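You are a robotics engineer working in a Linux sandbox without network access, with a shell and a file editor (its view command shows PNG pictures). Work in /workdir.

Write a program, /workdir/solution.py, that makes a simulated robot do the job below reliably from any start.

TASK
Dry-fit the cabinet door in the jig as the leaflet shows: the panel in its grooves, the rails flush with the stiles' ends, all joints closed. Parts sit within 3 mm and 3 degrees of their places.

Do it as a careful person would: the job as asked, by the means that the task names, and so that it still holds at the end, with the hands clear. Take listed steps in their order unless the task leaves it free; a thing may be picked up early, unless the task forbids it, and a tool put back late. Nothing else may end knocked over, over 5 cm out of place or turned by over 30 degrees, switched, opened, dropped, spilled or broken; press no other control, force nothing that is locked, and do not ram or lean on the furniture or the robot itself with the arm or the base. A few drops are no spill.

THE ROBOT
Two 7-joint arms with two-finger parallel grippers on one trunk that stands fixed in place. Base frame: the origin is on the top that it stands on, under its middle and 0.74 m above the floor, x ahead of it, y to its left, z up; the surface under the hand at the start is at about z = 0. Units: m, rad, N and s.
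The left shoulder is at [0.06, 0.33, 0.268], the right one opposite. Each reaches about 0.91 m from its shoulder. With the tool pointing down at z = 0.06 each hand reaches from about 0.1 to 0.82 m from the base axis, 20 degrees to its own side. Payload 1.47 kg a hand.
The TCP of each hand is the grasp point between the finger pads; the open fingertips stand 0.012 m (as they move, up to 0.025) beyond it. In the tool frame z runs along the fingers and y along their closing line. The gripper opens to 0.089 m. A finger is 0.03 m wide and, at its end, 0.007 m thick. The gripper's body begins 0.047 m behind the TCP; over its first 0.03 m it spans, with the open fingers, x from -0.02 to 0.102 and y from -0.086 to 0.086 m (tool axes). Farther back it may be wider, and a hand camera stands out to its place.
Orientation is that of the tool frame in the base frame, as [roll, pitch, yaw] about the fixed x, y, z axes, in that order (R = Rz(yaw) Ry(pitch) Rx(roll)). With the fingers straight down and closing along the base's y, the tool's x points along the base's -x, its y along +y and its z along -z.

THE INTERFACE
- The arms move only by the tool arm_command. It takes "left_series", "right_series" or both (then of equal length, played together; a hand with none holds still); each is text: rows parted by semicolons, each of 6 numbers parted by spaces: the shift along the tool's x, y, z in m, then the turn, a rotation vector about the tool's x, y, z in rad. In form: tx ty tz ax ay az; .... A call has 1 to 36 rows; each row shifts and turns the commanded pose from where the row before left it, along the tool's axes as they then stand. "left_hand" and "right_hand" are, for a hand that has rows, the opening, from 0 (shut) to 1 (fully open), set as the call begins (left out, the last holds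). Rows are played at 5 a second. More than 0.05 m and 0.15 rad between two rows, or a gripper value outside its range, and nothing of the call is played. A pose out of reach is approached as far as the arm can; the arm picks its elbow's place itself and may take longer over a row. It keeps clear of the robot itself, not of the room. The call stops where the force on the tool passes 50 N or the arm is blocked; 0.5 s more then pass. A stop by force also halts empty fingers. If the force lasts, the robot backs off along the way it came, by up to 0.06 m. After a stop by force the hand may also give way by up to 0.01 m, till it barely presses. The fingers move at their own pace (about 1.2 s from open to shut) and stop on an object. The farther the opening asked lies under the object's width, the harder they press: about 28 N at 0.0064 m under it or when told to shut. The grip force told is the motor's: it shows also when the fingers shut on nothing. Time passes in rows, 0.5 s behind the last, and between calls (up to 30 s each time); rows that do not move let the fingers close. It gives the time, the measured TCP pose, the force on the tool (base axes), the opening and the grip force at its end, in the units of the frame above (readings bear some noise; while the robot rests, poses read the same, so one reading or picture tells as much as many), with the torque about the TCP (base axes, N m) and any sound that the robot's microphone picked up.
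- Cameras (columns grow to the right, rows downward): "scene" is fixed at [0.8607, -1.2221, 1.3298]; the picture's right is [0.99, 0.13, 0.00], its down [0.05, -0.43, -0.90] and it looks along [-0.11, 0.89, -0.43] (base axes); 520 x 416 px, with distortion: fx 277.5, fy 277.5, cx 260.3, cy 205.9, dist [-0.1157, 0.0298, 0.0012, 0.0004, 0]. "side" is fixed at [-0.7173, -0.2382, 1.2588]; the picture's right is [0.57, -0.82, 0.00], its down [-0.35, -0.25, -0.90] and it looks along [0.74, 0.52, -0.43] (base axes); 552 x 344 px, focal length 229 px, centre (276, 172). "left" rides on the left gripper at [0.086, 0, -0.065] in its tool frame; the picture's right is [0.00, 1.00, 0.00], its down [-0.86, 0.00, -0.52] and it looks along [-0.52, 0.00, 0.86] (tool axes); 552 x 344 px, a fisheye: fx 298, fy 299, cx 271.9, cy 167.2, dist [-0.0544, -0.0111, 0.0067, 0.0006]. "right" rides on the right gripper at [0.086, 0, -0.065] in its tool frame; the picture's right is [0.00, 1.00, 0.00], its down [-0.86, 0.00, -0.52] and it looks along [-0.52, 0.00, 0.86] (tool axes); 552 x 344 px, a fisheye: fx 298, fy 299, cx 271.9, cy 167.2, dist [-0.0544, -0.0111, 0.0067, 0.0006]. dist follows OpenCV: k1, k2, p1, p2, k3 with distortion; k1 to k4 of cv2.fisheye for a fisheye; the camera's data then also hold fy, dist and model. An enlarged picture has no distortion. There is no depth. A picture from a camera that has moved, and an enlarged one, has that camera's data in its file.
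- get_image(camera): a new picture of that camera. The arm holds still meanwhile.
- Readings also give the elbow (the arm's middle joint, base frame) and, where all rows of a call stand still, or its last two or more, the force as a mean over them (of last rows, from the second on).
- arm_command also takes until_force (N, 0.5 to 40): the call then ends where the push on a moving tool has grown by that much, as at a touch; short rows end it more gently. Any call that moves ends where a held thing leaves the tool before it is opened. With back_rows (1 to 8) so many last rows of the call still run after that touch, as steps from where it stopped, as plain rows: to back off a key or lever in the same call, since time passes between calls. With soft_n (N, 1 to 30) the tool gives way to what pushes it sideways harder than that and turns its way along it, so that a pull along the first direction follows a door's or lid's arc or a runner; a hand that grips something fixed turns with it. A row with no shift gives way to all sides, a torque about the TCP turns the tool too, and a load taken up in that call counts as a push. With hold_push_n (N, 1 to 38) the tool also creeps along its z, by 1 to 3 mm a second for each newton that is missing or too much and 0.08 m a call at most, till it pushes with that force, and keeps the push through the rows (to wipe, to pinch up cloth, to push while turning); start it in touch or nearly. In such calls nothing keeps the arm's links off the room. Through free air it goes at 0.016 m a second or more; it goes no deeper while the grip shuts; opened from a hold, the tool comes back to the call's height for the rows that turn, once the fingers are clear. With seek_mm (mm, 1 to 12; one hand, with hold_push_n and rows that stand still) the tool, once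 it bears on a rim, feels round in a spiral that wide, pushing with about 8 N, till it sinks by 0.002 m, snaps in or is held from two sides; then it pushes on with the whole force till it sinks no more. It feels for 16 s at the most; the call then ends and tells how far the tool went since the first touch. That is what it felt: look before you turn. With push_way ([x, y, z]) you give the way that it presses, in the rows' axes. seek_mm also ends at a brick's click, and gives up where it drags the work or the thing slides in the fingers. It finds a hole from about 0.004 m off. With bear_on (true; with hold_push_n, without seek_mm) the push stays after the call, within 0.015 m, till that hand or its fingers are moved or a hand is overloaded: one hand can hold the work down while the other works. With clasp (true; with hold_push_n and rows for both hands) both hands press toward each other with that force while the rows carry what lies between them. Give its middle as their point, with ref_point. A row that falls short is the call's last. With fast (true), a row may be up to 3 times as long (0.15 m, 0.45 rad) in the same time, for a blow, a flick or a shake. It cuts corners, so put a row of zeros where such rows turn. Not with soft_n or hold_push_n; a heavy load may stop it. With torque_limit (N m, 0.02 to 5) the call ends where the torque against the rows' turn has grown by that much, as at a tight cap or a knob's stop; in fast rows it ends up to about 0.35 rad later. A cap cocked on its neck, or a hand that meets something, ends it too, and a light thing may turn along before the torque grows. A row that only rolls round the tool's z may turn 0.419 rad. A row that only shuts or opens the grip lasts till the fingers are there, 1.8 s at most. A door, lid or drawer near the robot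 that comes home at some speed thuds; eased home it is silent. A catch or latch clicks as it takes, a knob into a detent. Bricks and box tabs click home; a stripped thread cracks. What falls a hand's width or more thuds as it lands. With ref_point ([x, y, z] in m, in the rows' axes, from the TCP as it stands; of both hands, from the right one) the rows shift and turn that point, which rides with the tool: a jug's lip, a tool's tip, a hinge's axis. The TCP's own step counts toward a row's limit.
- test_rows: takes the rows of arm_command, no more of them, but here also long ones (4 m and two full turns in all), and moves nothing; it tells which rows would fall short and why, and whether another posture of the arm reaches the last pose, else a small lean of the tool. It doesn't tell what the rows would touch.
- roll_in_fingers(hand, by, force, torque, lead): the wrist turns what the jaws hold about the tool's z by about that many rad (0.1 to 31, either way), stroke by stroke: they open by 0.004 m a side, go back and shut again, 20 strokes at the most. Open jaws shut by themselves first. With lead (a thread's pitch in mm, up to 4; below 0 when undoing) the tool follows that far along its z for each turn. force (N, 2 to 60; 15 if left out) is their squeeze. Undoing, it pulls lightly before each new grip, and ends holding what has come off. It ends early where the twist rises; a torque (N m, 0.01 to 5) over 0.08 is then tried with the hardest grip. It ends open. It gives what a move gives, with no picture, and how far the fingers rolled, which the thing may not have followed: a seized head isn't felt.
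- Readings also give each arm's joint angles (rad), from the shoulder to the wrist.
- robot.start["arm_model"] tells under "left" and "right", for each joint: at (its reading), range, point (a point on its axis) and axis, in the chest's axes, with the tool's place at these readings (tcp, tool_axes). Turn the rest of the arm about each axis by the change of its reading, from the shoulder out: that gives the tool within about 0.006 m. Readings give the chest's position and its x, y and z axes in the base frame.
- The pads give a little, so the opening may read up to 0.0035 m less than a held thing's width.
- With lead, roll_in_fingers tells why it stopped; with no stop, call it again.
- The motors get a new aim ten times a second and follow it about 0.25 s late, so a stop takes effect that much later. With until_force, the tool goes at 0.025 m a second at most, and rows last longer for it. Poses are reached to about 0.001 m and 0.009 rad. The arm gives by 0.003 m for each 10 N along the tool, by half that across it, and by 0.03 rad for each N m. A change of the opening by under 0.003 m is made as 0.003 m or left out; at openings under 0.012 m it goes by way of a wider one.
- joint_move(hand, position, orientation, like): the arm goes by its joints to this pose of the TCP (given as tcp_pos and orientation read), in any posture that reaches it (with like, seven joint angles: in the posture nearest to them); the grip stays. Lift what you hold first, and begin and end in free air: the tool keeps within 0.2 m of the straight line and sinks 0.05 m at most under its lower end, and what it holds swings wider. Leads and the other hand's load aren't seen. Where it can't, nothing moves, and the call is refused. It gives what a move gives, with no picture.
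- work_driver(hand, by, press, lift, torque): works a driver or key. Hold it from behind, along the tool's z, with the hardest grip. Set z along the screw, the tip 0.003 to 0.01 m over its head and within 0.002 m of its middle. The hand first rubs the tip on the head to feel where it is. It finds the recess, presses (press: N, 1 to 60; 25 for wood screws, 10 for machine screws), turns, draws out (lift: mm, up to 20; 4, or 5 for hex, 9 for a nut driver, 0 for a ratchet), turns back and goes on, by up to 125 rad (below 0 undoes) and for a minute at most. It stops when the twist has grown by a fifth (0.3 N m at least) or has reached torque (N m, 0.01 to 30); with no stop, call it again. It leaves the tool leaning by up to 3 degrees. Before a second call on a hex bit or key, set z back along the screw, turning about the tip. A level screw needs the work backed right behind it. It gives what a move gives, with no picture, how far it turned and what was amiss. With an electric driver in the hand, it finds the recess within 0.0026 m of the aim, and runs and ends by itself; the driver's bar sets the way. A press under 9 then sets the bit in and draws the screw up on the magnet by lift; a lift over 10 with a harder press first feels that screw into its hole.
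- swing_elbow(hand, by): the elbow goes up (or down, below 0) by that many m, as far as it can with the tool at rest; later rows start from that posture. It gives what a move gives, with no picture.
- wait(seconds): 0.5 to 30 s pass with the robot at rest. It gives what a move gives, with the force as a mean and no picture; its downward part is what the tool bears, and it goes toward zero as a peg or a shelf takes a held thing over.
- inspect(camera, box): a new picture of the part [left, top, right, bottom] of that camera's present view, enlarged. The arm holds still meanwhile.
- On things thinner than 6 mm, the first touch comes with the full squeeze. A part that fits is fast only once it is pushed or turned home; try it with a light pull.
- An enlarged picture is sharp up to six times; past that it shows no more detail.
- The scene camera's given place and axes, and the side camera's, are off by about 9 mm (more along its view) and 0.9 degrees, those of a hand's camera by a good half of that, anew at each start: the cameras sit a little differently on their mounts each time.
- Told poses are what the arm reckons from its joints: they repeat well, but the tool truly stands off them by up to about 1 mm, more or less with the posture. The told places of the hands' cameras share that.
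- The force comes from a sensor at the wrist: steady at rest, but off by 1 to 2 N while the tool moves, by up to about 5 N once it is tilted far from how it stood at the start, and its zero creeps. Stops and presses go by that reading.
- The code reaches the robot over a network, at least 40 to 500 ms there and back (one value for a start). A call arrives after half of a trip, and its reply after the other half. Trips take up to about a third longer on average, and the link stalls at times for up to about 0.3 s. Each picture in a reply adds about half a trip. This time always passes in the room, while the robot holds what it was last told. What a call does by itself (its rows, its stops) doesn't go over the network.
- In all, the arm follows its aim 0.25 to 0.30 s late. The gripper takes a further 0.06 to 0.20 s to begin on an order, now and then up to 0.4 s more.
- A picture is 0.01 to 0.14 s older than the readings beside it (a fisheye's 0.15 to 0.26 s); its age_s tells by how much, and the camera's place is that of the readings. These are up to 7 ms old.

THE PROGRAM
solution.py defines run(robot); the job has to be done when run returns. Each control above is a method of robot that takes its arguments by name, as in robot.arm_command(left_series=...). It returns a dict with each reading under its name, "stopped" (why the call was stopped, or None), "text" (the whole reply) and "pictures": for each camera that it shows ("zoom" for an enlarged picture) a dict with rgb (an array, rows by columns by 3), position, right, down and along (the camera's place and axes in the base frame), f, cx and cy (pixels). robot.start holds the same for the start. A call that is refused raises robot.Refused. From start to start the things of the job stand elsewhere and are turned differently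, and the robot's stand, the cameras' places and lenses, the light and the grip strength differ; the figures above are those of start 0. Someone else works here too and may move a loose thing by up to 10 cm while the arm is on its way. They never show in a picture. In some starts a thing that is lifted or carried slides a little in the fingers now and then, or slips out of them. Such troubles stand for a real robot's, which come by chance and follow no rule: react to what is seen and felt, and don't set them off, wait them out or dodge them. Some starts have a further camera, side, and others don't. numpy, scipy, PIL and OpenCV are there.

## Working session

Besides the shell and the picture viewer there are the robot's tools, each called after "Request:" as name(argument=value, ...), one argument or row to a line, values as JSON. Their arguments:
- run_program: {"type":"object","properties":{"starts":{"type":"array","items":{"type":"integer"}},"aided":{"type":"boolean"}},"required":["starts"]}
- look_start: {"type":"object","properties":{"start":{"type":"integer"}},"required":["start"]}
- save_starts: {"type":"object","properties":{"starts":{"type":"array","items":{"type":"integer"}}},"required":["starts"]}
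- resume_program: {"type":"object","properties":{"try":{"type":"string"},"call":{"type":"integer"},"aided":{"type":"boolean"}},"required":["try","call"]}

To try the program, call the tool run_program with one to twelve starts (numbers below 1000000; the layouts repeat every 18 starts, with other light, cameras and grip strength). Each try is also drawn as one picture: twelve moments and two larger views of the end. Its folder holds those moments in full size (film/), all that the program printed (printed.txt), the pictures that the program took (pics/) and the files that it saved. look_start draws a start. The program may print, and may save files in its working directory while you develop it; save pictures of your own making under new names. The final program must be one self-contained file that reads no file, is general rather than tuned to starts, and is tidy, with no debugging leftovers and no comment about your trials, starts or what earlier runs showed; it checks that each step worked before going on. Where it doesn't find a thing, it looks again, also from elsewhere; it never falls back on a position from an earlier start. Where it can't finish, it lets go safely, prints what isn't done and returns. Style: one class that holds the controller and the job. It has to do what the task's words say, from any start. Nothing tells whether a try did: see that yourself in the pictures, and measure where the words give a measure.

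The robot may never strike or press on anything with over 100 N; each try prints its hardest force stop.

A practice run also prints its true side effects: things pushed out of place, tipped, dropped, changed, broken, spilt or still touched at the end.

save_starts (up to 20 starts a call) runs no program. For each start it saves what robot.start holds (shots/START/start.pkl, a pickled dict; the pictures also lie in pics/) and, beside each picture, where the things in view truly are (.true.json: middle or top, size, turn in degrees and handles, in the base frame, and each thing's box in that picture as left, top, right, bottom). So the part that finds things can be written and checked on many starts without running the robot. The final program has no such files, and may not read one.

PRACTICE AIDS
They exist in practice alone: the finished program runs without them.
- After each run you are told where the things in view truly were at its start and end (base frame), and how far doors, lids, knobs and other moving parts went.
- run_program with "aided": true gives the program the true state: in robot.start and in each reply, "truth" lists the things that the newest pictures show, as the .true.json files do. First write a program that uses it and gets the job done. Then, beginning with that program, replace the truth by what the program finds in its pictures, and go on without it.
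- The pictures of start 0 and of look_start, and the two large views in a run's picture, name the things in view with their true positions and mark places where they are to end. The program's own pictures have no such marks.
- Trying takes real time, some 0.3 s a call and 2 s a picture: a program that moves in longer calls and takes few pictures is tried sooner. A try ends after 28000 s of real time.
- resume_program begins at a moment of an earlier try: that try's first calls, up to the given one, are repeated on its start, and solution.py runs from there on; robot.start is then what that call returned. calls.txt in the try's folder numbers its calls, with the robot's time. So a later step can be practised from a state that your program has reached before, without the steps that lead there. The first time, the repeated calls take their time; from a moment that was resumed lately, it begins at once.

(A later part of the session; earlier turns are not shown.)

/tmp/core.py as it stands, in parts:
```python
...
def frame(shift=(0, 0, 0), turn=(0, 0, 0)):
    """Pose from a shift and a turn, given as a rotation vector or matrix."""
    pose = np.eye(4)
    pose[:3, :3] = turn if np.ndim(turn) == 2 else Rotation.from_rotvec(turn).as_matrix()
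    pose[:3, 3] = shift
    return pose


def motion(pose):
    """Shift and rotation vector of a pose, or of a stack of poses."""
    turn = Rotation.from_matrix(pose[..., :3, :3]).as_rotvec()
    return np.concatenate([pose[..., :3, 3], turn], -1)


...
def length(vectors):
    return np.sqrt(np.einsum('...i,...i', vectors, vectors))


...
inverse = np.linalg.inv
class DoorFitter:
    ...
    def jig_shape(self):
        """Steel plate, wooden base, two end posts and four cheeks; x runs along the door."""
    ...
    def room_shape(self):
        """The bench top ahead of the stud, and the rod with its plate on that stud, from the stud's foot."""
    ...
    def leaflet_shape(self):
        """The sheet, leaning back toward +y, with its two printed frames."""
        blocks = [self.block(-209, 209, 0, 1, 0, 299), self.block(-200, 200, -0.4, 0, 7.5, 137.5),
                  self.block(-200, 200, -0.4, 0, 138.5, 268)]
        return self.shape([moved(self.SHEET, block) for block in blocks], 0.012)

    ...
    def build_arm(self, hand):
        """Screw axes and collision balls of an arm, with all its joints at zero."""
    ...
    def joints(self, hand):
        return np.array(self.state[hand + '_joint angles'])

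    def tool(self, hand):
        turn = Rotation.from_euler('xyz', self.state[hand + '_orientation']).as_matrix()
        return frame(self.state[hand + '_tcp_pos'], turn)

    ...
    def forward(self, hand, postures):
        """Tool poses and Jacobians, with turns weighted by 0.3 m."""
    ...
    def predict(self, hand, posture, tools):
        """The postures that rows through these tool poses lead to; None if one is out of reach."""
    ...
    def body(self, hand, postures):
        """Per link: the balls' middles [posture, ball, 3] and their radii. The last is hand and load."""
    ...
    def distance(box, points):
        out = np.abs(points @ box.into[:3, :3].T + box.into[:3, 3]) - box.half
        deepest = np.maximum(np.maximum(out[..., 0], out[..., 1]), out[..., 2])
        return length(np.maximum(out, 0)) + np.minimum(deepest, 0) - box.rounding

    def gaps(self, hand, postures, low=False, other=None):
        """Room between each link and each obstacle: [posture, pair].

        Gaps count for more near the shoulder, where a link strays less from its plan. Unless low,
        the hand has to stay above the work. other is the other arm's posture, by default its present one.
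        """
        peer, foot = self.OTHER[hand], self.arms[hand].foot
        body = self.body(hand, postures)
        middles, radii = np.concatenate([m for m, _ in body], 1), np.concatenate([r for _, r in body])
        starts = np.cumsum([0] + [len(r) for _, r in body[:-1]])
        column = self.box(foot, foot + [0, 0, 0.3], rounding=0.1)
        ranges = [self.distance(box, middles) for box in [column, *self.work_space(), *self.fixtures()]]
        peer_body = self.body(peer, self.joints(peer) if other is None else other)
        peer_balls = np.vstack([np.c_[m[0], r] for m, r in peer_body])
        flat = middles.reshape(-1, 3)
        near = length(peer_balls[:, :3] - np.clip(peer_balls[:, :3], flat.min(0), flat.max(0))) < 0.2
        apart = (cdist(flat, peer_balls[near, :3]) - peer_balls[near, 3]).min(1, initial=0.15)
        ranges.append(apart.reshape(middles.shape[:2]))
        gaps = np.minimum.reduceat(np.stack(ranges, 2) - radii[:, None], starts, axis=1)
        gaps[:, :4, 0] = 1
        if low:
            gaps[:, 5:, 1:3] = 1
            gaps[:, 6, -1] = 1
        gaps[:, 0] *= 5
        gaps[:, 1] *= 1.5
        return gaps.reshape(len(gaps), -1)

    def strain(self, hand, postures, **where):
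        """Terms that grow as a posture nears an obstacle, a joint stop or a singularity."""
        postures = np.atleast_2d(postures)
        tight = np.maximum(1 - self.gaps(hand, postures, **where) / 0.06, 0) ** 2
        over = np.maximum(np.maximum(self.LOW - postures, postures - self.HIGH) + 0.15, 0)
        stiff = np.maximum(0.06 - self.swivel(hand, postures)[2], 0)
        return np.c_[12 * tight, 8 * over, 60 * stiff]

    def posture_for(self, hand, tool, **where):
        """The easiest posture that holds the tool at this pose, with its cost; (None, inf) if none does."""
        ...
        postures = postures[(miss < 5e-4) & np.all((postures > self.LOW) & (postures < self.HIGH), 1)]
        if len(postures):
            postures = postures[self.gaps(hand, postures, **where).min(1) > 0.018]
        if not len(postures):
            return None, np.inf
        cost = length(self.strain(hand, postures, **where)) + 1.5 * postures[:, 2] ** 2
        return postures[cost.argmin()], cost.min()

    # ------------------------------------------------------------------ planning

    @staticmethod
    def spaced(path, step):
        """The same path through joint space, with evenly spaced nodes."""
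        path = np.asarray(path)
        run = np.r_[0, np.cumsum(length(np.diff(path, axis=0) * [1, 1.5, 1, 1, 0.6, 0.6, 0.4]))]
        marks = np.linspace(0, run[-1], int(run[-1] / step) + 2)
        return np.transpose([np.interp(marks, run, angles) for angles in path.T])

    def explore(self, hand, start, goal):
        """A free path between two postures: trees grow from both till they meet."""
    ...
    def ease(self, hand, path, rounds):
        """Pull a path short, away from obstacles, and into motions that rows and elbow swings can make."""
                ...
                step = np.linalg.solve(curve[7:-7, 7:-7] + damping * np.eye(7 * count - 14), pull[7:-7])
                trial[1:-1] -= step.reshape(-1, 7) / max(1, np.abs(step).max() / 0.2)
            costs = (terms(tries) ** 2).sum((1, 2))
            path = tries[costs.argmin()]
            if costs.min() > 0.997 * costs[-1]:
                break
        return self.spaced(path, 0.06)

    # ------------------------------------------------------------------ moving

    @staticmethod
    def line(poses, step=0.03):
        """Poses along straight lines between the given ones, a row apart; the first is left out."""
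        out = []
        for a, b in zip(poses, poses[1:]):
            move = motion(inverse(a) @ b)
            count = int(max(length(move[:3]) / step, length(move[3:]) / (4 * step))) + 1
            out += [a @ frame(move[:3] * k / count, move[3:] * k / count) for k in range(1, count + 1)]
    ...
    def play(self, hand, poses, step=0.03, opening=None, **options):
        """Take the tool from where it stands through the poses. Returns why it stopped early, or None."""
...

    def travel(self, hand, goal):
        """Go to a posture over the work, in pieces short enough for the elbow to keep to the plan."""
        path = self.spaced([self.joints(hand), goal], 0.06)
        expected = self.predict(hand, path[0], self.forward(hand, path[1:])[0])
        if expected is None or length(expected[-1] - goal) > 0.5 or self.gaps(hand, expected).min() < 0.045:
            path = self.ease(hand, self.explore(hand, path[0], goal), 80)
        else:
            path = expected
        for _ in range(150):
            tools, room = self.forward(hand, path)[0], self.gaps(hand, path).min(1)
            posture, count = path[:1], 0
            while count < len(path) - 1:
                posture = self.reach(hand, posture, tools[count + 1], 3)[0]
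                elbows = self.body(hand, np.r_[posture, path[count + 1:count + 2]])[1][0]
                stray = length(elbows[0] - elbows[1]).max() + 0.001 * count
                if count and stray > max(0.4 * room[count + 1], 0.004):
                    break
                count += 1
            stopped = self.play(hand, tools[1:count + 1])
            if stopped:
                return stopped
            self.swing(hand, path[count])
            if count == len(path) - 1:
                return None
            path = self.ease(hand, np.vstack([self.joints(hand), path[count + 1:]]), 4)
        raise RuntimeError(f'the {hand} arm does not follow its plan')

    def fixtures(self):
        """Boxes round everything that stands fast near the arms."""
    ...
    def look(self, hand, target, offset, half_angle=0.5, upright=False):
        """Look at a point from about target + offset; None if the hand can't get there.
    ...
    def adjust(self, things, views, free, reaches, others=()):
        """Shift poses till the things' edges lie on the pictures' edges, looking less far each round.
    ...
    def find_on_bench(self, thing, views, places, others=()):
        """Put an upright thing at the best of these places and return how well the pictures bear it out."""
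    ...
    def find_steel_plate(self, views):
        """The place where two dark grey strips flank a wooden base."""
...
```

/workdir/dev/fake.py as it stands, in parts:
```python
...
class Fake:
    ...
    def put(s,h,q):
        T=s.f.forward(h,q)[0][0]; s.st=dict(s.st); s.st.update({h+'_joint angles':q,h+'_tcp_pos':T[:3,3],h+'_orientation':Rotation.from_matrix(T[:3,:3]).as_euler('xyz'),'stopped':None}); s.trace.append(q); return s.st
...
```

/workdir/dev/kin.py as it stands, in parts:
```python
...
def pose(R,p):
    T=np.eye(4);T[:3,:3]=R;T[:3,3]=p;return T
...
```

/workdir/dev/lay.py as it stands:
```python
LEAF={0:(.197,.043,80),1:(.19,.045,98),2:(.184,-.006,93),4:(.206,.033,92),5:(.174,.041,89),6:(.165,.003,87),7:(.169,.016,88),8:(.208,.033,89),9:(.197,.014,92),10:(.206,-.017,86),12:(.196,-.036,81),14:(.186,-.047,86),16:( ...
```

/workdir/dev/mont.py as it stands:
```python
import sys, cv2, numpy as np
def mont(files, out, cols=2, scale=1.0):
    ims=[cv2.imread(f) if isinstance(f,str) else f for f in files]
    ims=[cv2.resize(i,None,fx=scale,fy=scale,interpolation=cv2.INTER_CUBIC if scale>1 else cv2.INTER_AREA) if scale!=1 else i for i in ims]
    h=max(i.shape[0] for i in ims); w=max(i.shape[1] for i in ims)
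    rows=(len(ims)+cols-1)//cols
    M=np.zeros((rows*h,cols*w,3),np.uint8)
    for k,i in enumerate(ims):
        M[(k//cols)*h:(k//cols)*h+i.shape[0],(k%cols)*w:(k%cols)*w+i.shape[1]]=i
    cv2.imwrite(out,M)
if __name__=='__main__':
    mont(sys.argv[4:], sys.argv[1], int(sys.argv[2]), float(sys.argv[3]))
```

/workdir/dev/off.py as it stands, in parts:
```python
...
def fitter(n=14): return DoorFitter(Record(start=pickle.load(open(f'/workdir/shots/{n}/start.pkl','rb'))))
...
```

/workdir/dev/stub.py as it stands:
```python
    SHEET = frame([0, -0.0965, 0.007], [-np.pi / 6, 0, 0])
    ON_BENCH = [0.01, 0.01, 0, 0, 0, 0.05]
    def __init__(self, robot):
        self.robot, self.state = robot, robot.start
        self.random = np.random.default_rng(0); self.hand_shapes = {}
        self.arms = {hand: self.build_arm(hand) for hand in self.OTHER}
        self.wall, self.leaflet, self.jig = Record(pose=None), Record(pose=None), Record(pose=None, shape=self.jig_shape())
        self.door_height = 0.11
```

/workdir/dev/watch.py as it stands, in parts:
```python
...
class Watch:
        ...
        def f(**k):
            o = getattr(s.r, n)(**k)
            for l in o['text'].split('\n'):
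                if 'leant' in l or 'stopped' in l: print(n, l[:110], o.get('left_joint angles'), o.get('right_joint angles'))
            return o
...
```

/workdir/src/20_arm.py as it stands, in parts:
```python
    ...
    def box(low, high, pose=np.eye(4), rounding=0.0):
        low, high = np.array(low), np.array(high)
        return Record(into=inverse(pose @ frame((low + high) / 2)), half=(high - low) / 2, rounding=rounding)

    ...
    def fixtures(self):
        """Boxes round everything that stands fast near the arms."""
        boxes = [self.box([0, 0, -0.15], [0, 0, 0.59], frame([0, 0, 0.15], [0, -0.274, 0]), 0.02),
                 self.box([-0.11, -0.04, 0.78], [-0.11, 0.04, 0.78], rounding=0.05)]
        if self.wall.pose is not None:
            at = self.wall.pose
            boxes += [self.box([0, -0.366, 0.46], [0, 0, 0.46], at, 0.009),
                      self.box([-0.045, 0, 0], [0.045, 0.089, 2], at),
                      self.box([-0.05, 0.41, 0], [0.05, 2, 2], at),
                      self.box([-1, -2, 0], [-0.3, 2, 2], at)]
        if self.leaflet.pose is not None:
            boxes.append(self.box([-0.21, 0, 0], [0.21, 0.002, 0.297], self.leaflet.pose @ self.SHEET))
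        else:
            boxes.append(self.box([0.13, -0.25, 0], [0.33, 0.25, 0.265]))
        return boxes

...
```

View /workdir/view/a.png

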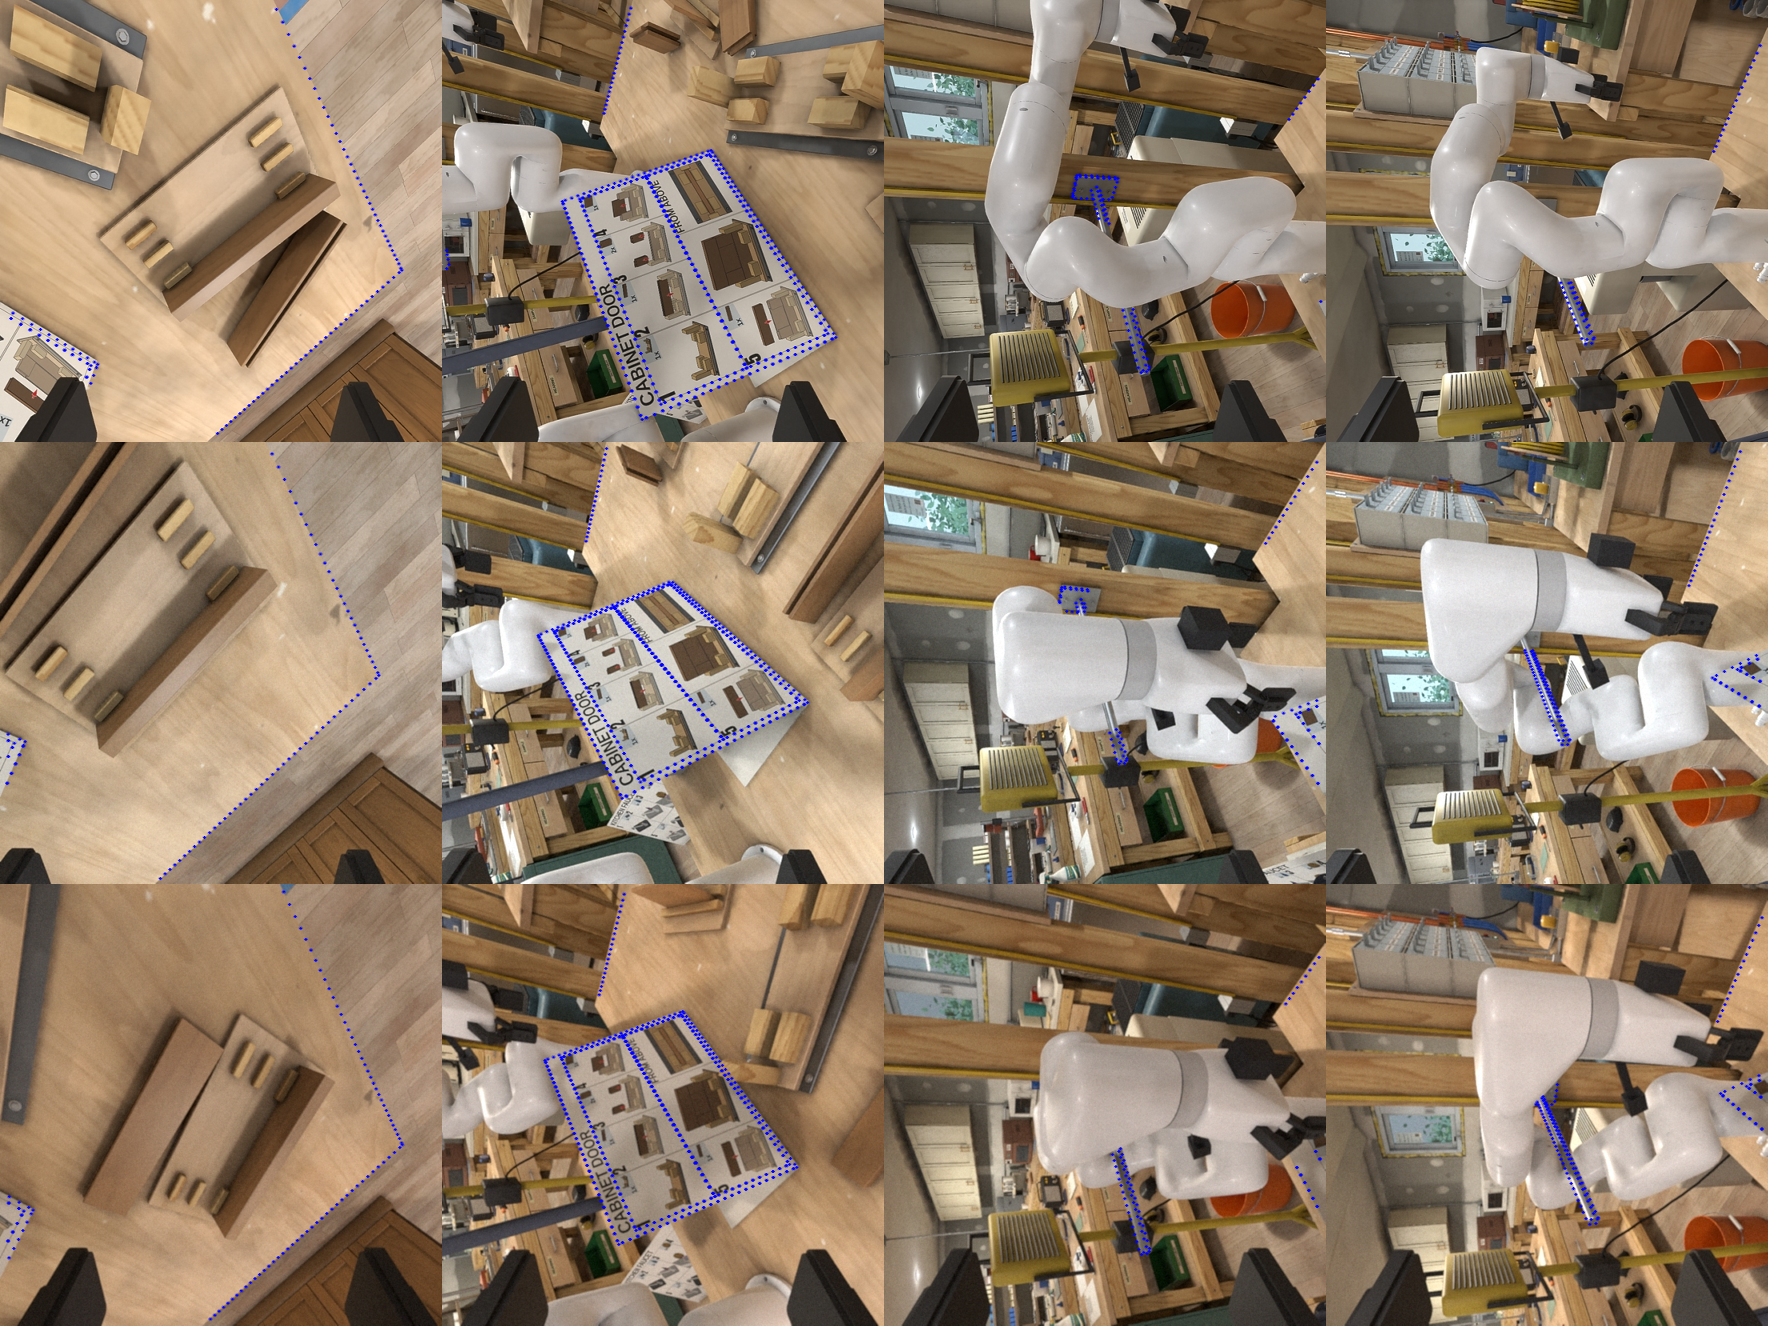

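```bash
cd /workdir
python3 - <<'E'
p='src/20_arm.py'; s=open(p).read()
s=s.replace("            gaps[:, 6, -1] = 1\n","            gaps[:, 6, -2:] = 1\n")
a=s.index('    def travel'); b=s.index('        for _ in range(150)')
s=s[:a]+'''    def travel(self, hand, goal):
        """Go to a posture over the work, in pieces short enough for the elbow to keep to the plan."""
        path = self.plan(hand, goal)
'''+s[b:]
s=s.replace('''    # ------------------------------------------------------------------ moving
''','''    def plan(self, hand, goal):
        """A path to a posture: the straight one where that is well clear."""
        path = self.spaced([self.joints(hand), goal], 0.06)
        expected = self.predict(hand, path[0], self.forward(hand, path[1:])[0])
        if expected is None or length(expected[-1] - goal) > 0.5 or self.gaps(hand, expected).min() < 0.045:
            return self.ease(hand, self.explore(hand, path[0], goal), 80)
        return expected

    # ------------------------------------------------------------------ moving
''')
s=s.replace('''    # ------------------------------------------------------------------ planning
''','''    def posture_before(self, hand, tools, **where):
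        """The posture at the first of these poses from which rows lead down through the rest, and its cost."""
        posture, cost = self.posture_for(hand, tools[-1], low=True, **where)
        way = None if posture is None else self.predict(hand, posture, self.line(tools[::-1]))
        if way is None or np.any((way < self.LOW) | (way > self.HIGH)):
            return None, np.inf
        if min(self.gaps(hand, way, low=True, **where).min(), self.gaps(hand, way[-1], **where).min()) < 0.012:
            return None, np.inf
        return way[-1], cost + length(self.strain(hand, way, low=True, **where)).max()

    # ------------------------------------------------------------------ planning
''')
open(p,'w').write(s)
p='src/00_head.py'; s=open(p).read()
a=s.index("    REST =")
s=s[:a]+'''    DOWN = np.diag([-1.0, 1, -1])
    SHEET = frame([0, -0.0965, 0.007], [-np.pi / 6, 0, 0])
    # How far a fit may shift and turn a thing on the bench, and a camera on its mount.
    ON_BENCH = [0.01, 0.01, 0, 0, 0, 0.05]
    ON_MOUNT = [0.006, 0.006, 0.012, 0.012, 0.012, 0.012]

    def __init__(self, robot):
        self.robot, self.state = robot, robot.start
        self.random = np.random.default_rng(0)
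        self.hand_shapes = {}
        self.arms = {hand: self.build_arm(hand) for hand in self.OTHER}
        self.jig = Record(name='jig', shape=self.jig_shape(), pose=None)
        self.wall = Record(name='rod over the left arm', shape=self.room_shape(), pose=None)
        self.leaflet = Record(name='leaflet', shape=self.leaflet_shape(), pose=None)
        self.door_height = 0.11
'''
open(p,'w').write(s)
E
cat > src/70_job.py <<'E'

    # ------------------------------------------------------------------ getting ready

    def park(self, hand):
        """Take a hand up and out to its own side."""
        place = [0.52, 0.47, 0.3] if hand == 'left' else [0.42, -0.45, 0.32]
        now = self.joints(hand)
        options = [self.posture_for(hand, frame(place, [0, 0, yaw]) @ frame(turn=self.DOWN)) for yaw in (-1.2, 0, 1.2)]
        options = [(cost + length(posture - now), posture) for posture, cost in options if posture is not None]
        self.travel(hand, min(options, key=lambda option: option[0])[1])

    def views_of(self, hand, target, offsets, **options):
        views = [self.look(hand, target, np.array(offset), **options) for offset in offsets]
        return [view for view in views if view]

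    def find_jig(self):
        """Find the jig from all round; that also shows how the right camera sits on its mount."""
        views = self.views_of('right', [0.49, 0.03, 0.03], upright=True, offsets=[
            (-0.14, 0, 0.39), (0.01, 0.12, 0.37), (0.17, -0.03, 0.36), (0.01, -0.23, 0.35)])
        self.jig.pose = self.find_steel_plate(views)
        self.adjust([self.jig], views, [(self.jig, self.ON_BENCH), (self.arms['right'].mount, self.ON_MOUNT)],
                    (20, 16, 16, 12, 12, 8, 8, 6, 4, 3, 2, 2))
        return views

    def find_leaflet(self):
        views = self.views_of('right', [0.19, 0, 0.14], [(0.33, -0.35, 0.33), (0.45, -0.1, 0.33)])
        places = self.places(np.arange(0.12, 0.27, 0.006), np.arange(-0.13, 0.13, 0.008), np.arange(1.25, 1.9, 0.03))
        return self.find_on_bench(self.leaflet, views, places, [self.jig]), views

    def find_wall(self, views):
        views = views + self.views_of('right', [0, 0.38, 0.47], [(0.42, -0.36, 0.19), (0.3, -0.5, 0.15)])
        views += self.views_of('right', [0.58, -0.42, 0], [(-0.1, 0.1, 0.45)], half_angle=0.57)
        places = self.places(np.arange(-0.08, 0.08, 0.008), np.arange(0.38, 0.68, 0.008), np.arange(-0.1, 0.1, 0.012))
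        return self.find_on_bench(self.wall, views, places, [self.jig, self.leaflet])

    def slide_leaflet(self, goal):
        """Take the leaflet by its top edge and carry it just over the bench to another place."""
        start, options = self.leaflet.pose, []
        for along, lean, roll in itertools.product((0, 0.03, -0.03), (0, 0.3, -0.3), (0, np.pi)):
            grasp = self.SHEET @ frame([along, 0.001, 0.287], [0, lean, 0]) @ frame(turn=self.DOWN) @ frame(turn=[0, 0, roll])
            tools = [start @ grasp @ frame([0, 0, -0.085]), start @ grasp]
            posture, cost = self.posture_before('right', tools)
            self.leaflet.pose = goal
            cost += self.posture_before('right', [goal @ grasp @ frame([0, 0, -0.085]), goal @ grasp])[1]
            self.leaflet.pose = start
            options.append((cost + 30 * abs(along), posture, grasp))
        cost, posture, grasp = min(options, key=lambda option: option[0])
        if cost == np.inf:
            raise RuntimeError('the leaflet is in the way of the left arm')
        self.travel('right', posture)
        self.play('right', [start @ grasp @ frame([0, 0, -0.06]), start @ grasp], 0.012, opening=0.045)
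        self.play('right', [start @ grasp], opening=0)
        up = frame([0, 0, 0.004])
        self.play('right', [up @ start @ grasp, up @ goal @ grasp, goal @ grasp], 0.008)
        self.leaflet.pose = goal
        self.play('right', [goal @ grasp], opening=0.045)
        self.play('right', [goal @ grasp @ frame([0, 0, -0.085])], 0.015)
        self.play('right', [self.tool('right')], opening=0.089)

    def free_left_arm(self):
        """Bring the left elbow out from behind the rod. Its shoulder sweeps wide, so the leaflet may have to make way."""
        free = np.array([-0.45, 0.35, 0, 1.25, 0, 1.55, 0])
        home = self.leaflet.pose
        self.park('right')
        self.leaflet.pose = home @ frame([-0.1, 0, 0])
        swept = self.body('left', self.plan('left', free))[:2]
        for shift in np.arange(0, 0.13, 0.01):
            self.leaflet.pose = home @ frame([-shift, 0, 0])
            if min((self.distance(self.fixtures()[-1], middles) - radii).min() for middles, radii in swept) > 0.009:
                break
        aside, self.leaflet.pose = self.leaflet.pose, home
        print('shift', shift)
        if shift:
            self.slide_leaflet(aside)
            print(self.find_leaflet()[0], motion(inverse(aside) @ self.leaflet.pose))
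            self.park('right')
        print(self.travel('left', free))
        if shift:
            self.slide_leaflet(home)
            print(self.find_leaflet()[0], motion(inverse(home) @ self.leaflet.pose))
E
cat > dev/t_esc.py <<'E'
from off import *
import core as S
from fake import Fake
from lay import LEAF
np.set_printoptions(precision=2,suppress=True,linewidth=200)
for n in map(int,sys.argv[1:]):
    r=Fake(n,S); f=r.f=S.DoorFitter(r); f.wall.pose=S.frame([-.002,.521+.1*(n%18==1),0]); x,y,a=LEAF[n%18]; f.leaflet.pose=S.frame([x,y,0],[0,0,np.radians(a)])
    f.find_leaflet=lambda:(1,[]); G={'left':[],'right':[]}; put=r.put
    def put2(h,q):
        st=put(h,q); G[h].append(f.gaps(h,q,low=True).min()); return st
    r.put=put2; t=time.time()
    try: f.free_left_arm()
    except RuntimeError as e: print(e)
    print('==',n,'calls',r.calls,'swings',r.swings,'t',round(time.time()-t),{h:round(min(g,default=9),4) for h,g in G.items()},f.joints('left'))
E
dev/py dev/t_esc.py 0 1 2 4 5 6 7 8 9 10 12 14 17 2>&1 | grep -v "^1 \|None"
```

```text
shift 0.07
== 0 calls 45 swings 13 t 15 {'left': np.float64(0.0152), 'right': np.float64(0.0198)} [-0.62  0.36  0.23  1.25 -0.08  1.55  0.05]
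shift 0.04
== 1 calls 41 swings 8 t 15 {'left': np.float64(0.01), 'right': np.float64(0.0202)} [-0.44  0.35 -0.01  1.25  0.    1.55 -0.  ]
shift 0.03
== 2 calls 54 swings 19 t 22 {'left': np.float64(0.0059), 'right': np.float64(0.0203)} [-0.48  0.35  0.03  1.25 -0.01  1.55  0.01]
shift 0.07
== 4 calls 47 swings 17 t 17 {'left': np.float64(0.0123), 'right': np.float64(0.0204)} [-0.49  0.35  0.05  1.25 -0.02  1.55  0.01]
shift 0.09
the leaflet is in the way of the left arm
== 5 calls 2 swings 0 t 6 {'left': 9, 'right': np.float64(0.107)} [ 0.43 -1.11  0.04  2.56  0.04  1.69 -2.69]
shift 0.05
the leaflet is in the way of the left arm
== 6 calls 1 swings 0 t 10 {'left': 9, 'right': np.float64(0.0969)} [ 0.49 -0.92 -1.47  1.76 -0.92  1.53  2.28]
shift 0.07
the leaflet is in the way of the left arm
== 7 calls 1 swings 0 t 8 {'left': 9, 'right': np.float64(0.107)} [ 0.41 -0.95  0.09  2.5   0.07  1.59 -2.67]
shift 0.07
== 8 calls 42 swings 12 t 18 {'left': np.float64(0.015), 'right': np.float64(0.0203)} [-0.53  0.35  0.11  1.25 -0.04  1.55  0.02]
the left arm has no free way
== 9 calls 2 swings 0 t 14 {'left': 9, 'right': np.float64(0.107)} [ 0.48 -0.93 -1.35  1.59 -0.92  1.73  2.2 ]
shift 0.02
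== 10 calls 52 swings 24 t 12 {'left': np.float64(0.0154), 'right': np.float64(0.0203)} [-0.52  0.35  0.1   1.25 -0.03  1.55  0.02]
shift 0.0
== 12 calls 42 swings 19 t 9 {'left': np.float64(0.0134), 'right': np.float64(0.0806)} [-0.45  0.35 -0.    1.25  0.    1.55 -0.  ]
shift 0.0
== 14 calls 13 swings 6 t 3 {'left': np.float64(0.0155), 'right': np.float64(0.107)} [-0.43  0.35 -0.03  1.25  0.01  1.55 -0.01]
shift 0.08
== 17 calls 57 swings 20 t 16 {'left': np.float64(0.0149), 'right': np.float64(0.0203)} [-0.48  0.35  0.04  1.25 -0.01  1.55  0.01]
```

```bash
cd /workdir && cat > /tmp/t2.py <<'E'
from off import *
from lay import LEAF
np.set_printoptions(precision=3,suppress=True,linewidth=200)
names='column loose door mast head rod stud far back leaflet peer'.split()
def worst(f,h,q,**k):
    g=f.gaps(h,q,**k)[0]; return [(int(i//11),names[i%11],round(float(g[i]),3)) for i in np.argsort(g)[:3]]
for n in (5,6,7,9,2,38,42,45,56,60,63):
    f=fitter(n); f.wall.pose=frame([-.002,.521,0]); x,y,a=LEAF[n%18]; f.leaflet.pose=frame([x,y,0],[0,0,np.radians(a)])
    print(n,f.joints('left'),worst(f,'left',f.joints('left')))
    if n in (5,6,7):
      for sh in (0,.08):
        f.leaflet.pose=f.leaflet.pose@frame([-sh,0,0])
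        for roll in (0,np.pi):
            T=f.leaflet.pose@f.SHEET@frame([0,.001,.287])@frame(turn=f.DOWN)@frame(turn=[0,0,roll])
            q,c=f.posture_for('right',T,low=True)
            if q is None: print('  none',sh,roll); continue
            w=f.predict('right',q,f.line([T,T@frame([0,0,-.085])]))
            print('  ',sh,roll,q,w[-1],worst(f,'right',w[-1]))
E
dev/py /tmp/t2.py
```

```text
5 [ 0.428 -1.108  0.045  2.559  0.044  1.689 -2.688] [(6, 'column', 0.007), (2, 'stud', 0.024), (2, 'rod', 0.027)]
   0 0 [ 2.022 -0.315 -0.297  2.32  -0.631  1.297 -2.722] [ 2.071 -0.312 -0.21   2.114 -0.558  1.526 -2.737] [(4, 'mast', 0.012), (6, 'mast', 0.021), (5, 'mast', 0.042)]
   0 3.141592653589793 [ 2.022 -0.315 -0.297  2.321 -0.631  1.297  0.42 ] [ 2.072 -0.312 -0.21   2.114 -0.558  1.526  0.405] [(4, 'mast', 0.012), (6, 'mast', 0.021), (5, 'mast', 0.042)]
   0.08 0 [ 2.024 -0.611 -0.233  2.54  -0.642  1.41  -2.677] [ 2.071 -0.574 -0.124  2.316 -0.542  1.624 -2.687] [(4, 'mast', 0.015), (6, 'mast', 0.016), (5, 'mast', 0.037)]
   0.08 3.141592653589793 [ 1.781 -0.595 -0.036  2.553 -0.549  1.336  0.371] [ 1.822 -0.572  0.06   2.327 -0.463  1.562  0.362] [(4, 'mast', 0.015), (6, 'mast', 0.016), (5, 'mast', 0.037)]
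6 [ 0.494 -0.923 -1.468  1.765 -0.918  1.534  2.281] [(2, 'stud', -0.01), (3, 'stud', 0.014), (6, 'far', 0.036)]
   0 0 [ 1.791 -0.411 -0.051  2.414 -0.55   1.31  -2.723] [ 1.834 -0.397  0.032  2.193 -0.478  1.541 -2.735] [(6, 'mast', -0.0), (4, 'mast', 0.001), (5, 'mast', 0.024)]
   0 3.141592653589793 [ 1.791 -0.411 -0.051  2.414 -0.55   1.31   0.419] [ 1.834 -0.397  0.032  2.193 -0.478  1.541  0.407] [(6, 'mast', -0.0), (4, 'mast', 0.001), (5, 'mast', 0.024)]
   0.08 0 [ 2.078 -0.726 -0.205  2.604 -0.611  1.51  -2.602] [ 2.122 -0.656 -0.095  2.362 -0.507  1.706 -2.605] [(4, 'mast', 0.026), (6, 'mast', 0.03), (5, 'mast', 0.045)]
   0.08 3.141592653589793 [ 1.839 -0.712 -0.021  2.618 -0.516  1.43   0.431] [ 1.874 -0.658  0.078  2.375 -0.429  1.641  0.429] [(4, 'mast', 0.026), (6, 'mast', 0.03), (5, 'mast', 0.045)]
7 [ 0.412 -0.955  0.091  2.499  0.075  1.592 -2.674] [(2, 'stud', 0.028), (2, 'rod', 0.029), (6, 'column', 0.042)]
   0 0 [ 2.039 -0.392 -0.282  2.38  -0.632  1.339 -2.68 ] [ 2.088 -0.377 -0.191  2.166 -0.552  1.564 -2.695] [(4, 'mast', 0.005), (6, 'mast', 0.006), (5, 'mast', 0.03)]
   0 3.141592653589793 [ 2.039 -0.392 -0.282  2.38  -0.632  1.339  0.461] [ 2.087 -0.377 -0.191  2.166 -0.552  1.564  0.447] [(4, 'mast', 0.005), (6, 'mast', 0.006), (5, 'mast', 0.03)]
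   0.08 0 [ 2.053 -0.692 -0.213  2.587 -0.625  1.472 -2.637] [ 2.098 -0.635 -0.103  2.352 -0.521  1.675 -2.642] [(4, 'mast', 0.023), (6, 'mast', 0.026), (5, 'mast', 0.042)]
   0.08 3.141592653589793 [ 1.812 -0.677 -0.026  2.601 -0.53   1.393  0.4  ] [ 1.85  -0.635  0.073  2.364 -0.442  1.61   0.396] [(4, 'mast', 0.023), (6, 'mast', 0.026), (5, 'mast', 0.043)]
9 [ 0.48  -0.93  -1.354  1.592 -0.915  1.731  2.199] [(2, 'stud', 0.001), (6, 'far', 0.004), (3, 'stud', 0.01)]
2 [ 0.552 -0.981 -1.319  1.585 -0.963  1.772  2.279] [(2, 'stud', -0.003), (3, 'stud', 0.017), (6, 'far', 0.026)]
38 [ 0.49  -1.005 -1.419  1.758 -0.988  1.597  2.3  ] [(2, 'stud', 0.003), (3, 'stud', 0.018), (6, 'far', 0.027)]
42 [ 0.571 -0.977 -1.321  1.585 -0.96   1.768  2.297] [(2, 'stud', -0.007), (3, 'stud', 0.019), (6, 'far', 0.036)]
45 [ 0.468 -0.92  -1.374  1.614 -0.906  1.7    2.194] [(2, 'stud', 0.0), (6, 'far', 0.003), (3, 'stud', 0.009)]
56 [ 0.531 -0.925 -1.363  1.602 -0.911  1.716  2.253] [(2, 'stud', -0.01), (3, 'stud', 0.012), (6, 'far', 0.027)]
60 [ 0.209 -0.969 -0.262  2.628 -0.215  1.468 -3.06 ] [(2, 'rod', 0.009), (2, 'stud', 0.015), (6, 'column', 0.016)]
63 [ 0.414 -0.881 -1.494  1.768 -0.881  1.503  2.187] [(2, 'stud', -0.003), (6, 'far', 0.003), (3, 'stud', 0.006)]
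```

```bash
cd /workdir && python3 - <<'E'
p='src/20_arm.py'; s=open(p).read()
s=s.replace("self.box([-0.045, 0, 0], [0.045, 0.089, 2], at),","self.box([-0.045, 0.003, 0], [0.045, 0.05, 2], at),")
s=s.replace("                      self.box([-1, -2, 0], [-0.3, 2, 2], at)]","                      self.box([0, 0.5, 0], [1, 2, 2], at),\n                      self.box([-1, -2, 0], [-0.3, 2, 2], at)]")
open(p,'w').write(s)
p='src/70_job.py'; s=open(p).read()
a=s.index("        start, options = self.leaflet.pose, []"); b=s.index("    def free_left_arm")
s=s[:a]+'''        def way_to(tool):
            near = tool @ frame([0, 0, -0.045])
            return [frame([0.05, 0, 0.05]) @ near, near, tool]

        start, options = self.leaflet.pose, []
        for along, lean, roll in itertools.product((0, 0.03, -0.03), (0, 0.3, -0.3), (0, np.pi)):
            grasp = self.SHEET @ frame([along, 0.001, 0.287], [0, np.pi + lean, 0]) @ frame(turn=[0, 0, roll])
            cost = 30 * abs(along)
            for self.leaflet.pose in (goal, start):
                posture, effort = self.posture_before('right', way_to(self.leaflet.pose @ grasp))
                cost += effort
            options.append((cost, posture, grasp))
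        cost, posture, grasp = min(options, key=lambda option: option[0])
        if cost == np.inf:
            raise RuntimeError('the leaflet is in the way of the left arm')
        self.travel('right', posture)
        self.play('right', way_to(start @ grasp), 0.012, opening=0.045)
        self.play('right', [start @ grasp], opening=0)
        up = frame([0, 0, 0.004])
        self.play('right', [up @ start @ grasp, up @ goal @ grasp, goal @ grasp], 0.008)
        self.leaflet.pose = goal
        self.play('right', [goal @ grasp], opening=0.045)
        self.play('right', way_to(goal @ grasp)[::-1], 0.015)
        self.play('right', [self.tool('right')], opening=0.089)

'''+s[b:]
open(p,'w').write(s)
E
(dev/py dev/t_esc.py 5 6 7 9 2>&1 | grep -v "^1 \|None") & (dev/py dev/t_esc.py 2 45 60 63 2>&1 | grep -v "^1 \|None"); wait
```

```text
the left arm has no free way
== 2 calls 3 swings 0 t 17 {'left': 9, 'right': np.float64(0.107)} [ 0.55 -0.98 -1.32  1.58 -0.96  1.77  2.28]
shift 0.05
== 45 calls 53 swings 21 t 28 {'left': np.float64(0.0155), 'right': np.float64(0.0203)} [-0.45  0.35 -0.    1.25  0.    1.55 -0.  ]
shift 0.05
the leaflet is in the way of the left arm
== 60 calls 2 swings 0 t 9 {'left': 9, 'right': np.float64(0.039)} [ 0.21 -0.97 -0.26  2.63 -0.21  1.47 -3.06]
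the left arm has no free way
== 63 calls 3 swings 0 t 16 {'left': 9, 'right': np.float64(0.107)} [ 0.41 -0.88 -1.49  1.77 -0.88  1.5   2.19]
shift 0.09
== 5 calls 46 swings 11 t 18 {'left': np.float64(0.0152), 'right': np.float64(0.0196)} [-0.49  0.35  0.05  1.25 -0.02  1.55  0.01]
shift 0.06
the leaflet is in the way of the left arm
== 6 calls 1 swings 0 t 19 {'left': 9, 'right': np.float64(0.0969)} [ 0.49 -0.92 -1.47  1.76 -0.92  1.53  2.28]
shift 0.06
== 7 calls 46 swings 13 t 22 {'left': np.float64(0.0152), 'right': np.float64(0.0141)} [-0.51  0.35  0.08  1.25 -0.03  1.55  0.02]
shift 0.05
== 9 calls 72 swings 27 t 34 {'left': np.float64(0.0153), 'right': np.float64(0.0202)} [-0.44  0.35 -0.01  1.25  0.    1.55 -0.  ]
```

```bash
cd /workdir && cat > /tmp/t2.py <<'E'
from off import *
from lay import LEAF
np.set_printoptions(precision=2,suppress=True,linewidth=200)
names='column loose door mast head rod stud far far2 back leaflet peer'.split()
def worst(f,h,q,**k):
    g=f.gaps(h,q,**k)[0]; return [(int(i//12),names[i%12],round(float(g[i]),3)) for i in np.argsort(g)[:3]]
if __name__=='__main__':
  for n in (45,):
    f=fitter(n); f.wall.pose=frame([-.002,.521,0]); x,y,a=LEAF[n%18]; f.leaflet.pose=frame([x,y-.1,0],[0,0,np.radians(a)]); f.state=dict(f.state); f.state['right_joint angles']=[-.2,0,0,1.6,0,1.55,0]
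    t=time.time(); P=f.plan('left',np.array([-0.45, 0.35, 0, 1.25, 0, 1.55, 0])); print(time.time()-t)
    for q in P[::6]: print(q,f.forward('left',q)[0][0][:3,3],worst(f,'left',q))
  for n in (6,60):
    f=fitter(n); f.wall.pose=frame([-.002,.521,0]); x,y,a=LEAF[n%18]; f.leaflet.pose=frame([x,y,0],[0,0,np.radians(a)])
    for lean in (0,.3,-.3):
            T=f.leaflet.pose@f.SHEET@frame([0,.001,.287],[0,np.pi+lean,0])@frame(turn=[0,0,np.pi])
            q,c=f.posture_for('right',T,low=True)
            if q is None: print('  none',lean); continue
            N=T@frame([0,0,-.045]); w=f.predict('right',q,f.line([T,N,frame([.05,0,.05])@N]))
            for q in w: print('  ',lean,q,worst(f,'right',q,low=True))
E
dev/py /tmp/t2.py
```

```text
12.847212076187134
[ 0.47 -0.92 -1.37  1.61 -0.91  1.7   2.19] [0.07 0.85 0.3 ] [(6, 'far', 0.003), (2, 'stud', 0.02), (3, 'stud', 0.046)]
[ 0.41 -1.11 -1.29  1.72 -0.79  1.6   2.05] [0.12 0.82 0.28] [(2, 'stud', 0.048), (6, 'far', 0.051), (4, 'far', 0.054)]
[ 0.2  -1.11 -1.09  1.8  -0.81  1.46  1.75] [0.09 0.83 0.37] [(3, 'stud', 0.047), (6, 'far', 0.049), (2, 'back', 0.052)]
[ 0.09 -0.97 -0.97  1.63 -0.83  1.51  1.45] [0.03 0.83 0.47] [(3, 'stud', 0.047), (2, 'back', 0.049), (6, 'far', 0.049)]
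[-0.05 -0.88 -0.88  1.38 -0.85  1.54  1.29] [-0.08  0.82  0.58] [(2, 'back', 0.033), (4, 'stud', 0.036), (6, 'far', 0.064)]
[-0.27 -0.84 -0.64  1.27 -0.93  1.53  1.19] [-0.14  0.74  0.71] [(2, 'back', 0.038), (4, 'stud', 0.042), (1, 'rod', 0.053)]
[-0.5  -0.89 -0.4   1.27 -1.    1.54  0.99] [-0.17  0.63  0.78] [(2, 'back', 0.044), (1, 'rod', 0.046), (6, 'back', 0.047)]
[-0.68 -0.98 -0.27  1.28 -0.88  1.78  0.65] [-0.18  0.53  0.74] [(2, 'back', 0.045), (1, 'rod', 0.047), (6, 'stud', 0.051)]
[-0.76 -1.05 -0.15  1.23 -0.52  2.09  0.55] [-0.1   0.43  0.7 ] [(2, 'back', 0.048), (1, 'rod', 0.05), (3, 'back', 0.059)]
[-0.84 -1.12 -0.2   1.33 -0.22  1.9   0.9 ] [-0.05  0.42  0.72] [(2, 'back', 0.048), (1, 'rod', 0.051), (3, 'back', 0.058)]
[-0.93 -1.19 -0.26  1.53 -0.01  1.63  1.1 ] [-0.01  0.43  0.73] [(2, 'mast', 0.054), (2, 'back', 0.056), (6, 'stud', 0.057)]
[-1.01 -1.18 -0.04  1.75 -0.08  1.45  0.95] [0.09 0.45 0.72] [(2, 'mast', 0.04), (1, 'rod', 0.046), (6, 'stud', 0.048)]
[-1.24 -1.21  0.09  1.79 -0.2   1.17  1.07] [0.11 0.44 0.78] [(2, 'rod', 0.025), (2, 'mast', 0.033), (1, 'rod', 0.044)]
[-1.52 -1.28  0.26  1.73 -0.31  1.12  1.16] [0.15 0.38 0.82] [(2, 'mast', 0.036), (2, 'rod', 0.038), (1, 'rod', 0.072)]
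[-1.64 -1.32  0.48  1.5  -0.36  1.02  1.25] [0.28 0.24 0.87] [(2, 'rod', 0.058), (1, 'leaflet', 0.059), (2, 'mast', 0.066)]
[-1.75 -1.23  0.75  1.53 -0.4   0.88  1.17] [0.45 0.31 0.81] [(1, 'leaflet', 0.062), (2, 'rod', 0.065), (2, 'peer', 0.107)]
[-1.85 -1.1   0.98  1.67 -0.4   0.76  1.04] [0.53 0.45 0.7 ] [(2, 'rod', 0.082), (1, 'leaflet', 0.093), (2, 'peer', 0.107)]
[-1.81 -0.94  1.05  1.81 -0.25  0.91  0.92] [0.5  0.55 0.58] [(2, 'rod', 0.076), (1, 'rod', 0.102), (2, 'peer', 0.107)]
[-1.7  -0.82  0.93  1.9  -0.03  1.25  0.83] [0.41 0.57 0.48] [(1, 'rod', 0.057), (2, 'rod', 0.059), (2, 'peer', 0.107)]
[-1.72 -0.68  0.74  1.94 -0.08  1.52  0.8 ] [0.27 0.61 0.45] [(1, 'rod', 0.046), (2, 'rod', 0.059), (2, 'peer', 0.107)]
[-1.76 -0.56  0.49  1.95 -0.29  1.55  0.68] [0.12 0.67 0.46] [(1, 'rod', 0.037), (6, 'stud', 0.048), (2, 'rod', 0.057)]
[-1.66 -0.34  0.41  1.94 -0.25  1.51  0.57] [0.13 0.71 0.39] [(1, 'rod', 0.018), (3, 'stud', 0.055), (2, 'rod', 0.062)]
[-1.49 -0.15  0.45  1.91 -0.22  1.47  0.49] [0.23 0.71 0.33] [(1, 'rod', 0.01), (2, 'stud', 0.041), (2, 'rod', 0.062)]
[-1.29  0.03  0.51  1.87 -0.21  1.44  0.42] [0.34 0.67 0.27] [(1, 'rod', 0.018), (2, 'stud', 0.034), (2, 'rod', 0.061)]
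[-1.05  0.19  0.54  1.78 -0.3   1.43  0.44] [0.43 0.62 0.24] [(2, 'stud', 0.039), (1, 'rod', 0.042), (2, 'rod', 0.078)]
[-0.9   0.24  0.44  1.62 -0.61  1.54  0.66] [0.43 0.68 0.3 ] [(2, 'stud', 0.049), (1, 'rod', 0.058), (2, 'rod', 0.089)]
[-0.88  0.17  0.25  1.42 -0.83  1.76  0.79] [0.32 0.77 0.44] [(2, 'stud', 0.042), (1, 'rod', 0.046), (2, 'rod', 0.076)]
[-0.86  0.11  0.11  1.15 -0.68  1.74  0.66] [0.3  0.78 0.55] [(1, 'rod', 0.037), (2, 'stud', 0.037), (2, 'rod', 0.067)]
[-0.65  0.21  0.09  1.05 -0.76  1.87  0.61] [0.36 0.73 0.54] [(2, 'stud', 0.058), (1, 'rod', 0.062), (2, 'rod', 0.092)]
[-0.51  0.13  0.1   1.16 -0.61  2.08  0.36] [0.37 0.62 0.51] [(1, 'rod', 0.047), (2, 'stud', 0.072), (2, 'rod', 0.096)]
[-0.52  0.13  0.08  1.26 -0.11  1.91  0.09] [0.45 0.55 0.43] [(1, 'rod', 0.049), (2, 'stud', 0.069), (2, 'rod', 0.094)]
[-0.49  0.29  0.03  1.26  0.08  1.62 -0.04] [0.56 0.56 0.37] [(2, 'stud', 0.083), (1, 'rod', 0.086), (2, 'peer', 0.107)]
   0 [ 1.79 -0.41 -0.05  2.41 -0.55  1.31  0.42] [(6, 'mast', 0.02), (5, 'leaflet', 0.02), (4, 'mast', 0.021)]
   0 [ 1.8  -0.41 -0.03  2.36 -0.53  1.37  0.41] [(6, 'mast', 0.015), (4, 'mast', 0.015), (5, 'mast', 0.039)]
   0 [ 1.82 -0.41 -0.01  2.3  -0.51  1.43  0.41] [(6, 'mast', 0.009), (4, 'mast', 0.01), (5, 'mast', 0.034)]
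   0 [ 1.8  -0.43 -0.03  2.28 -0.52  1.46  0.36] [(6, 'mast', 0.029), (4, 'mast', 0.03), (5, 'mast', 0.054)]
   0 [ 1.79 -0.45 -0.05  2.24 -0.53  1.48  0.31] [(4, 'mast', 0.05), (6, 'mast', 0.05), (5, 'mast', 0.075)]
   0 [ 1.77 -0.45 -0.08  2.21 -0.55  1.51  0.26] [(4, 'mast', 0.069), (6, 'mast', 0.07), (5, 'mast', 0.095)]
  none 0.3
  none -0.3
   0 [ 1.79 -0.41 -0.05  2.41 -0.55  1.31  0.42] [(6, 'mast', 0.02), (5, 'leaflet', 0.02), (4, 'mast', 0.021)]
   0 [ 1.8  -0.41 -0.03  2.36 -0.53  1.37  0.41] [(6, 'mast', 0.015), (4, 'mast', 0.015), (5, 'mast', 0.039)]
   0 [ 1.82 -0.41 -0.01  2.3  -0.51  1.43  0.41] [(6, 'mast', 0.009), (4, 'mast', 0.01), (5, 'mast', 0.034)]
   0 [ 1.8  -0.43 -0.03  2.28 -0.52  1.46  0.36] [(6, 'mast', 0.029), (4, 'mast', 0.03), (5, 'mast', 0.054)]
   0 [ 1.79 -0.45 -0.05  2.25 -0.54  1.48  0.31] [(4, 'mast', 0.05), (6, 'mast', 0.05), (5, 'mast', 0.075)]
   0 [ 1.77 -0.45 -0.08  2.21 -0.55  1.5   0.26] [(4, 'mast', 0.069), (6, 'mast', 0.07), (5, 'mast', 0.095)]
  none 0.3
  none -0.3
```

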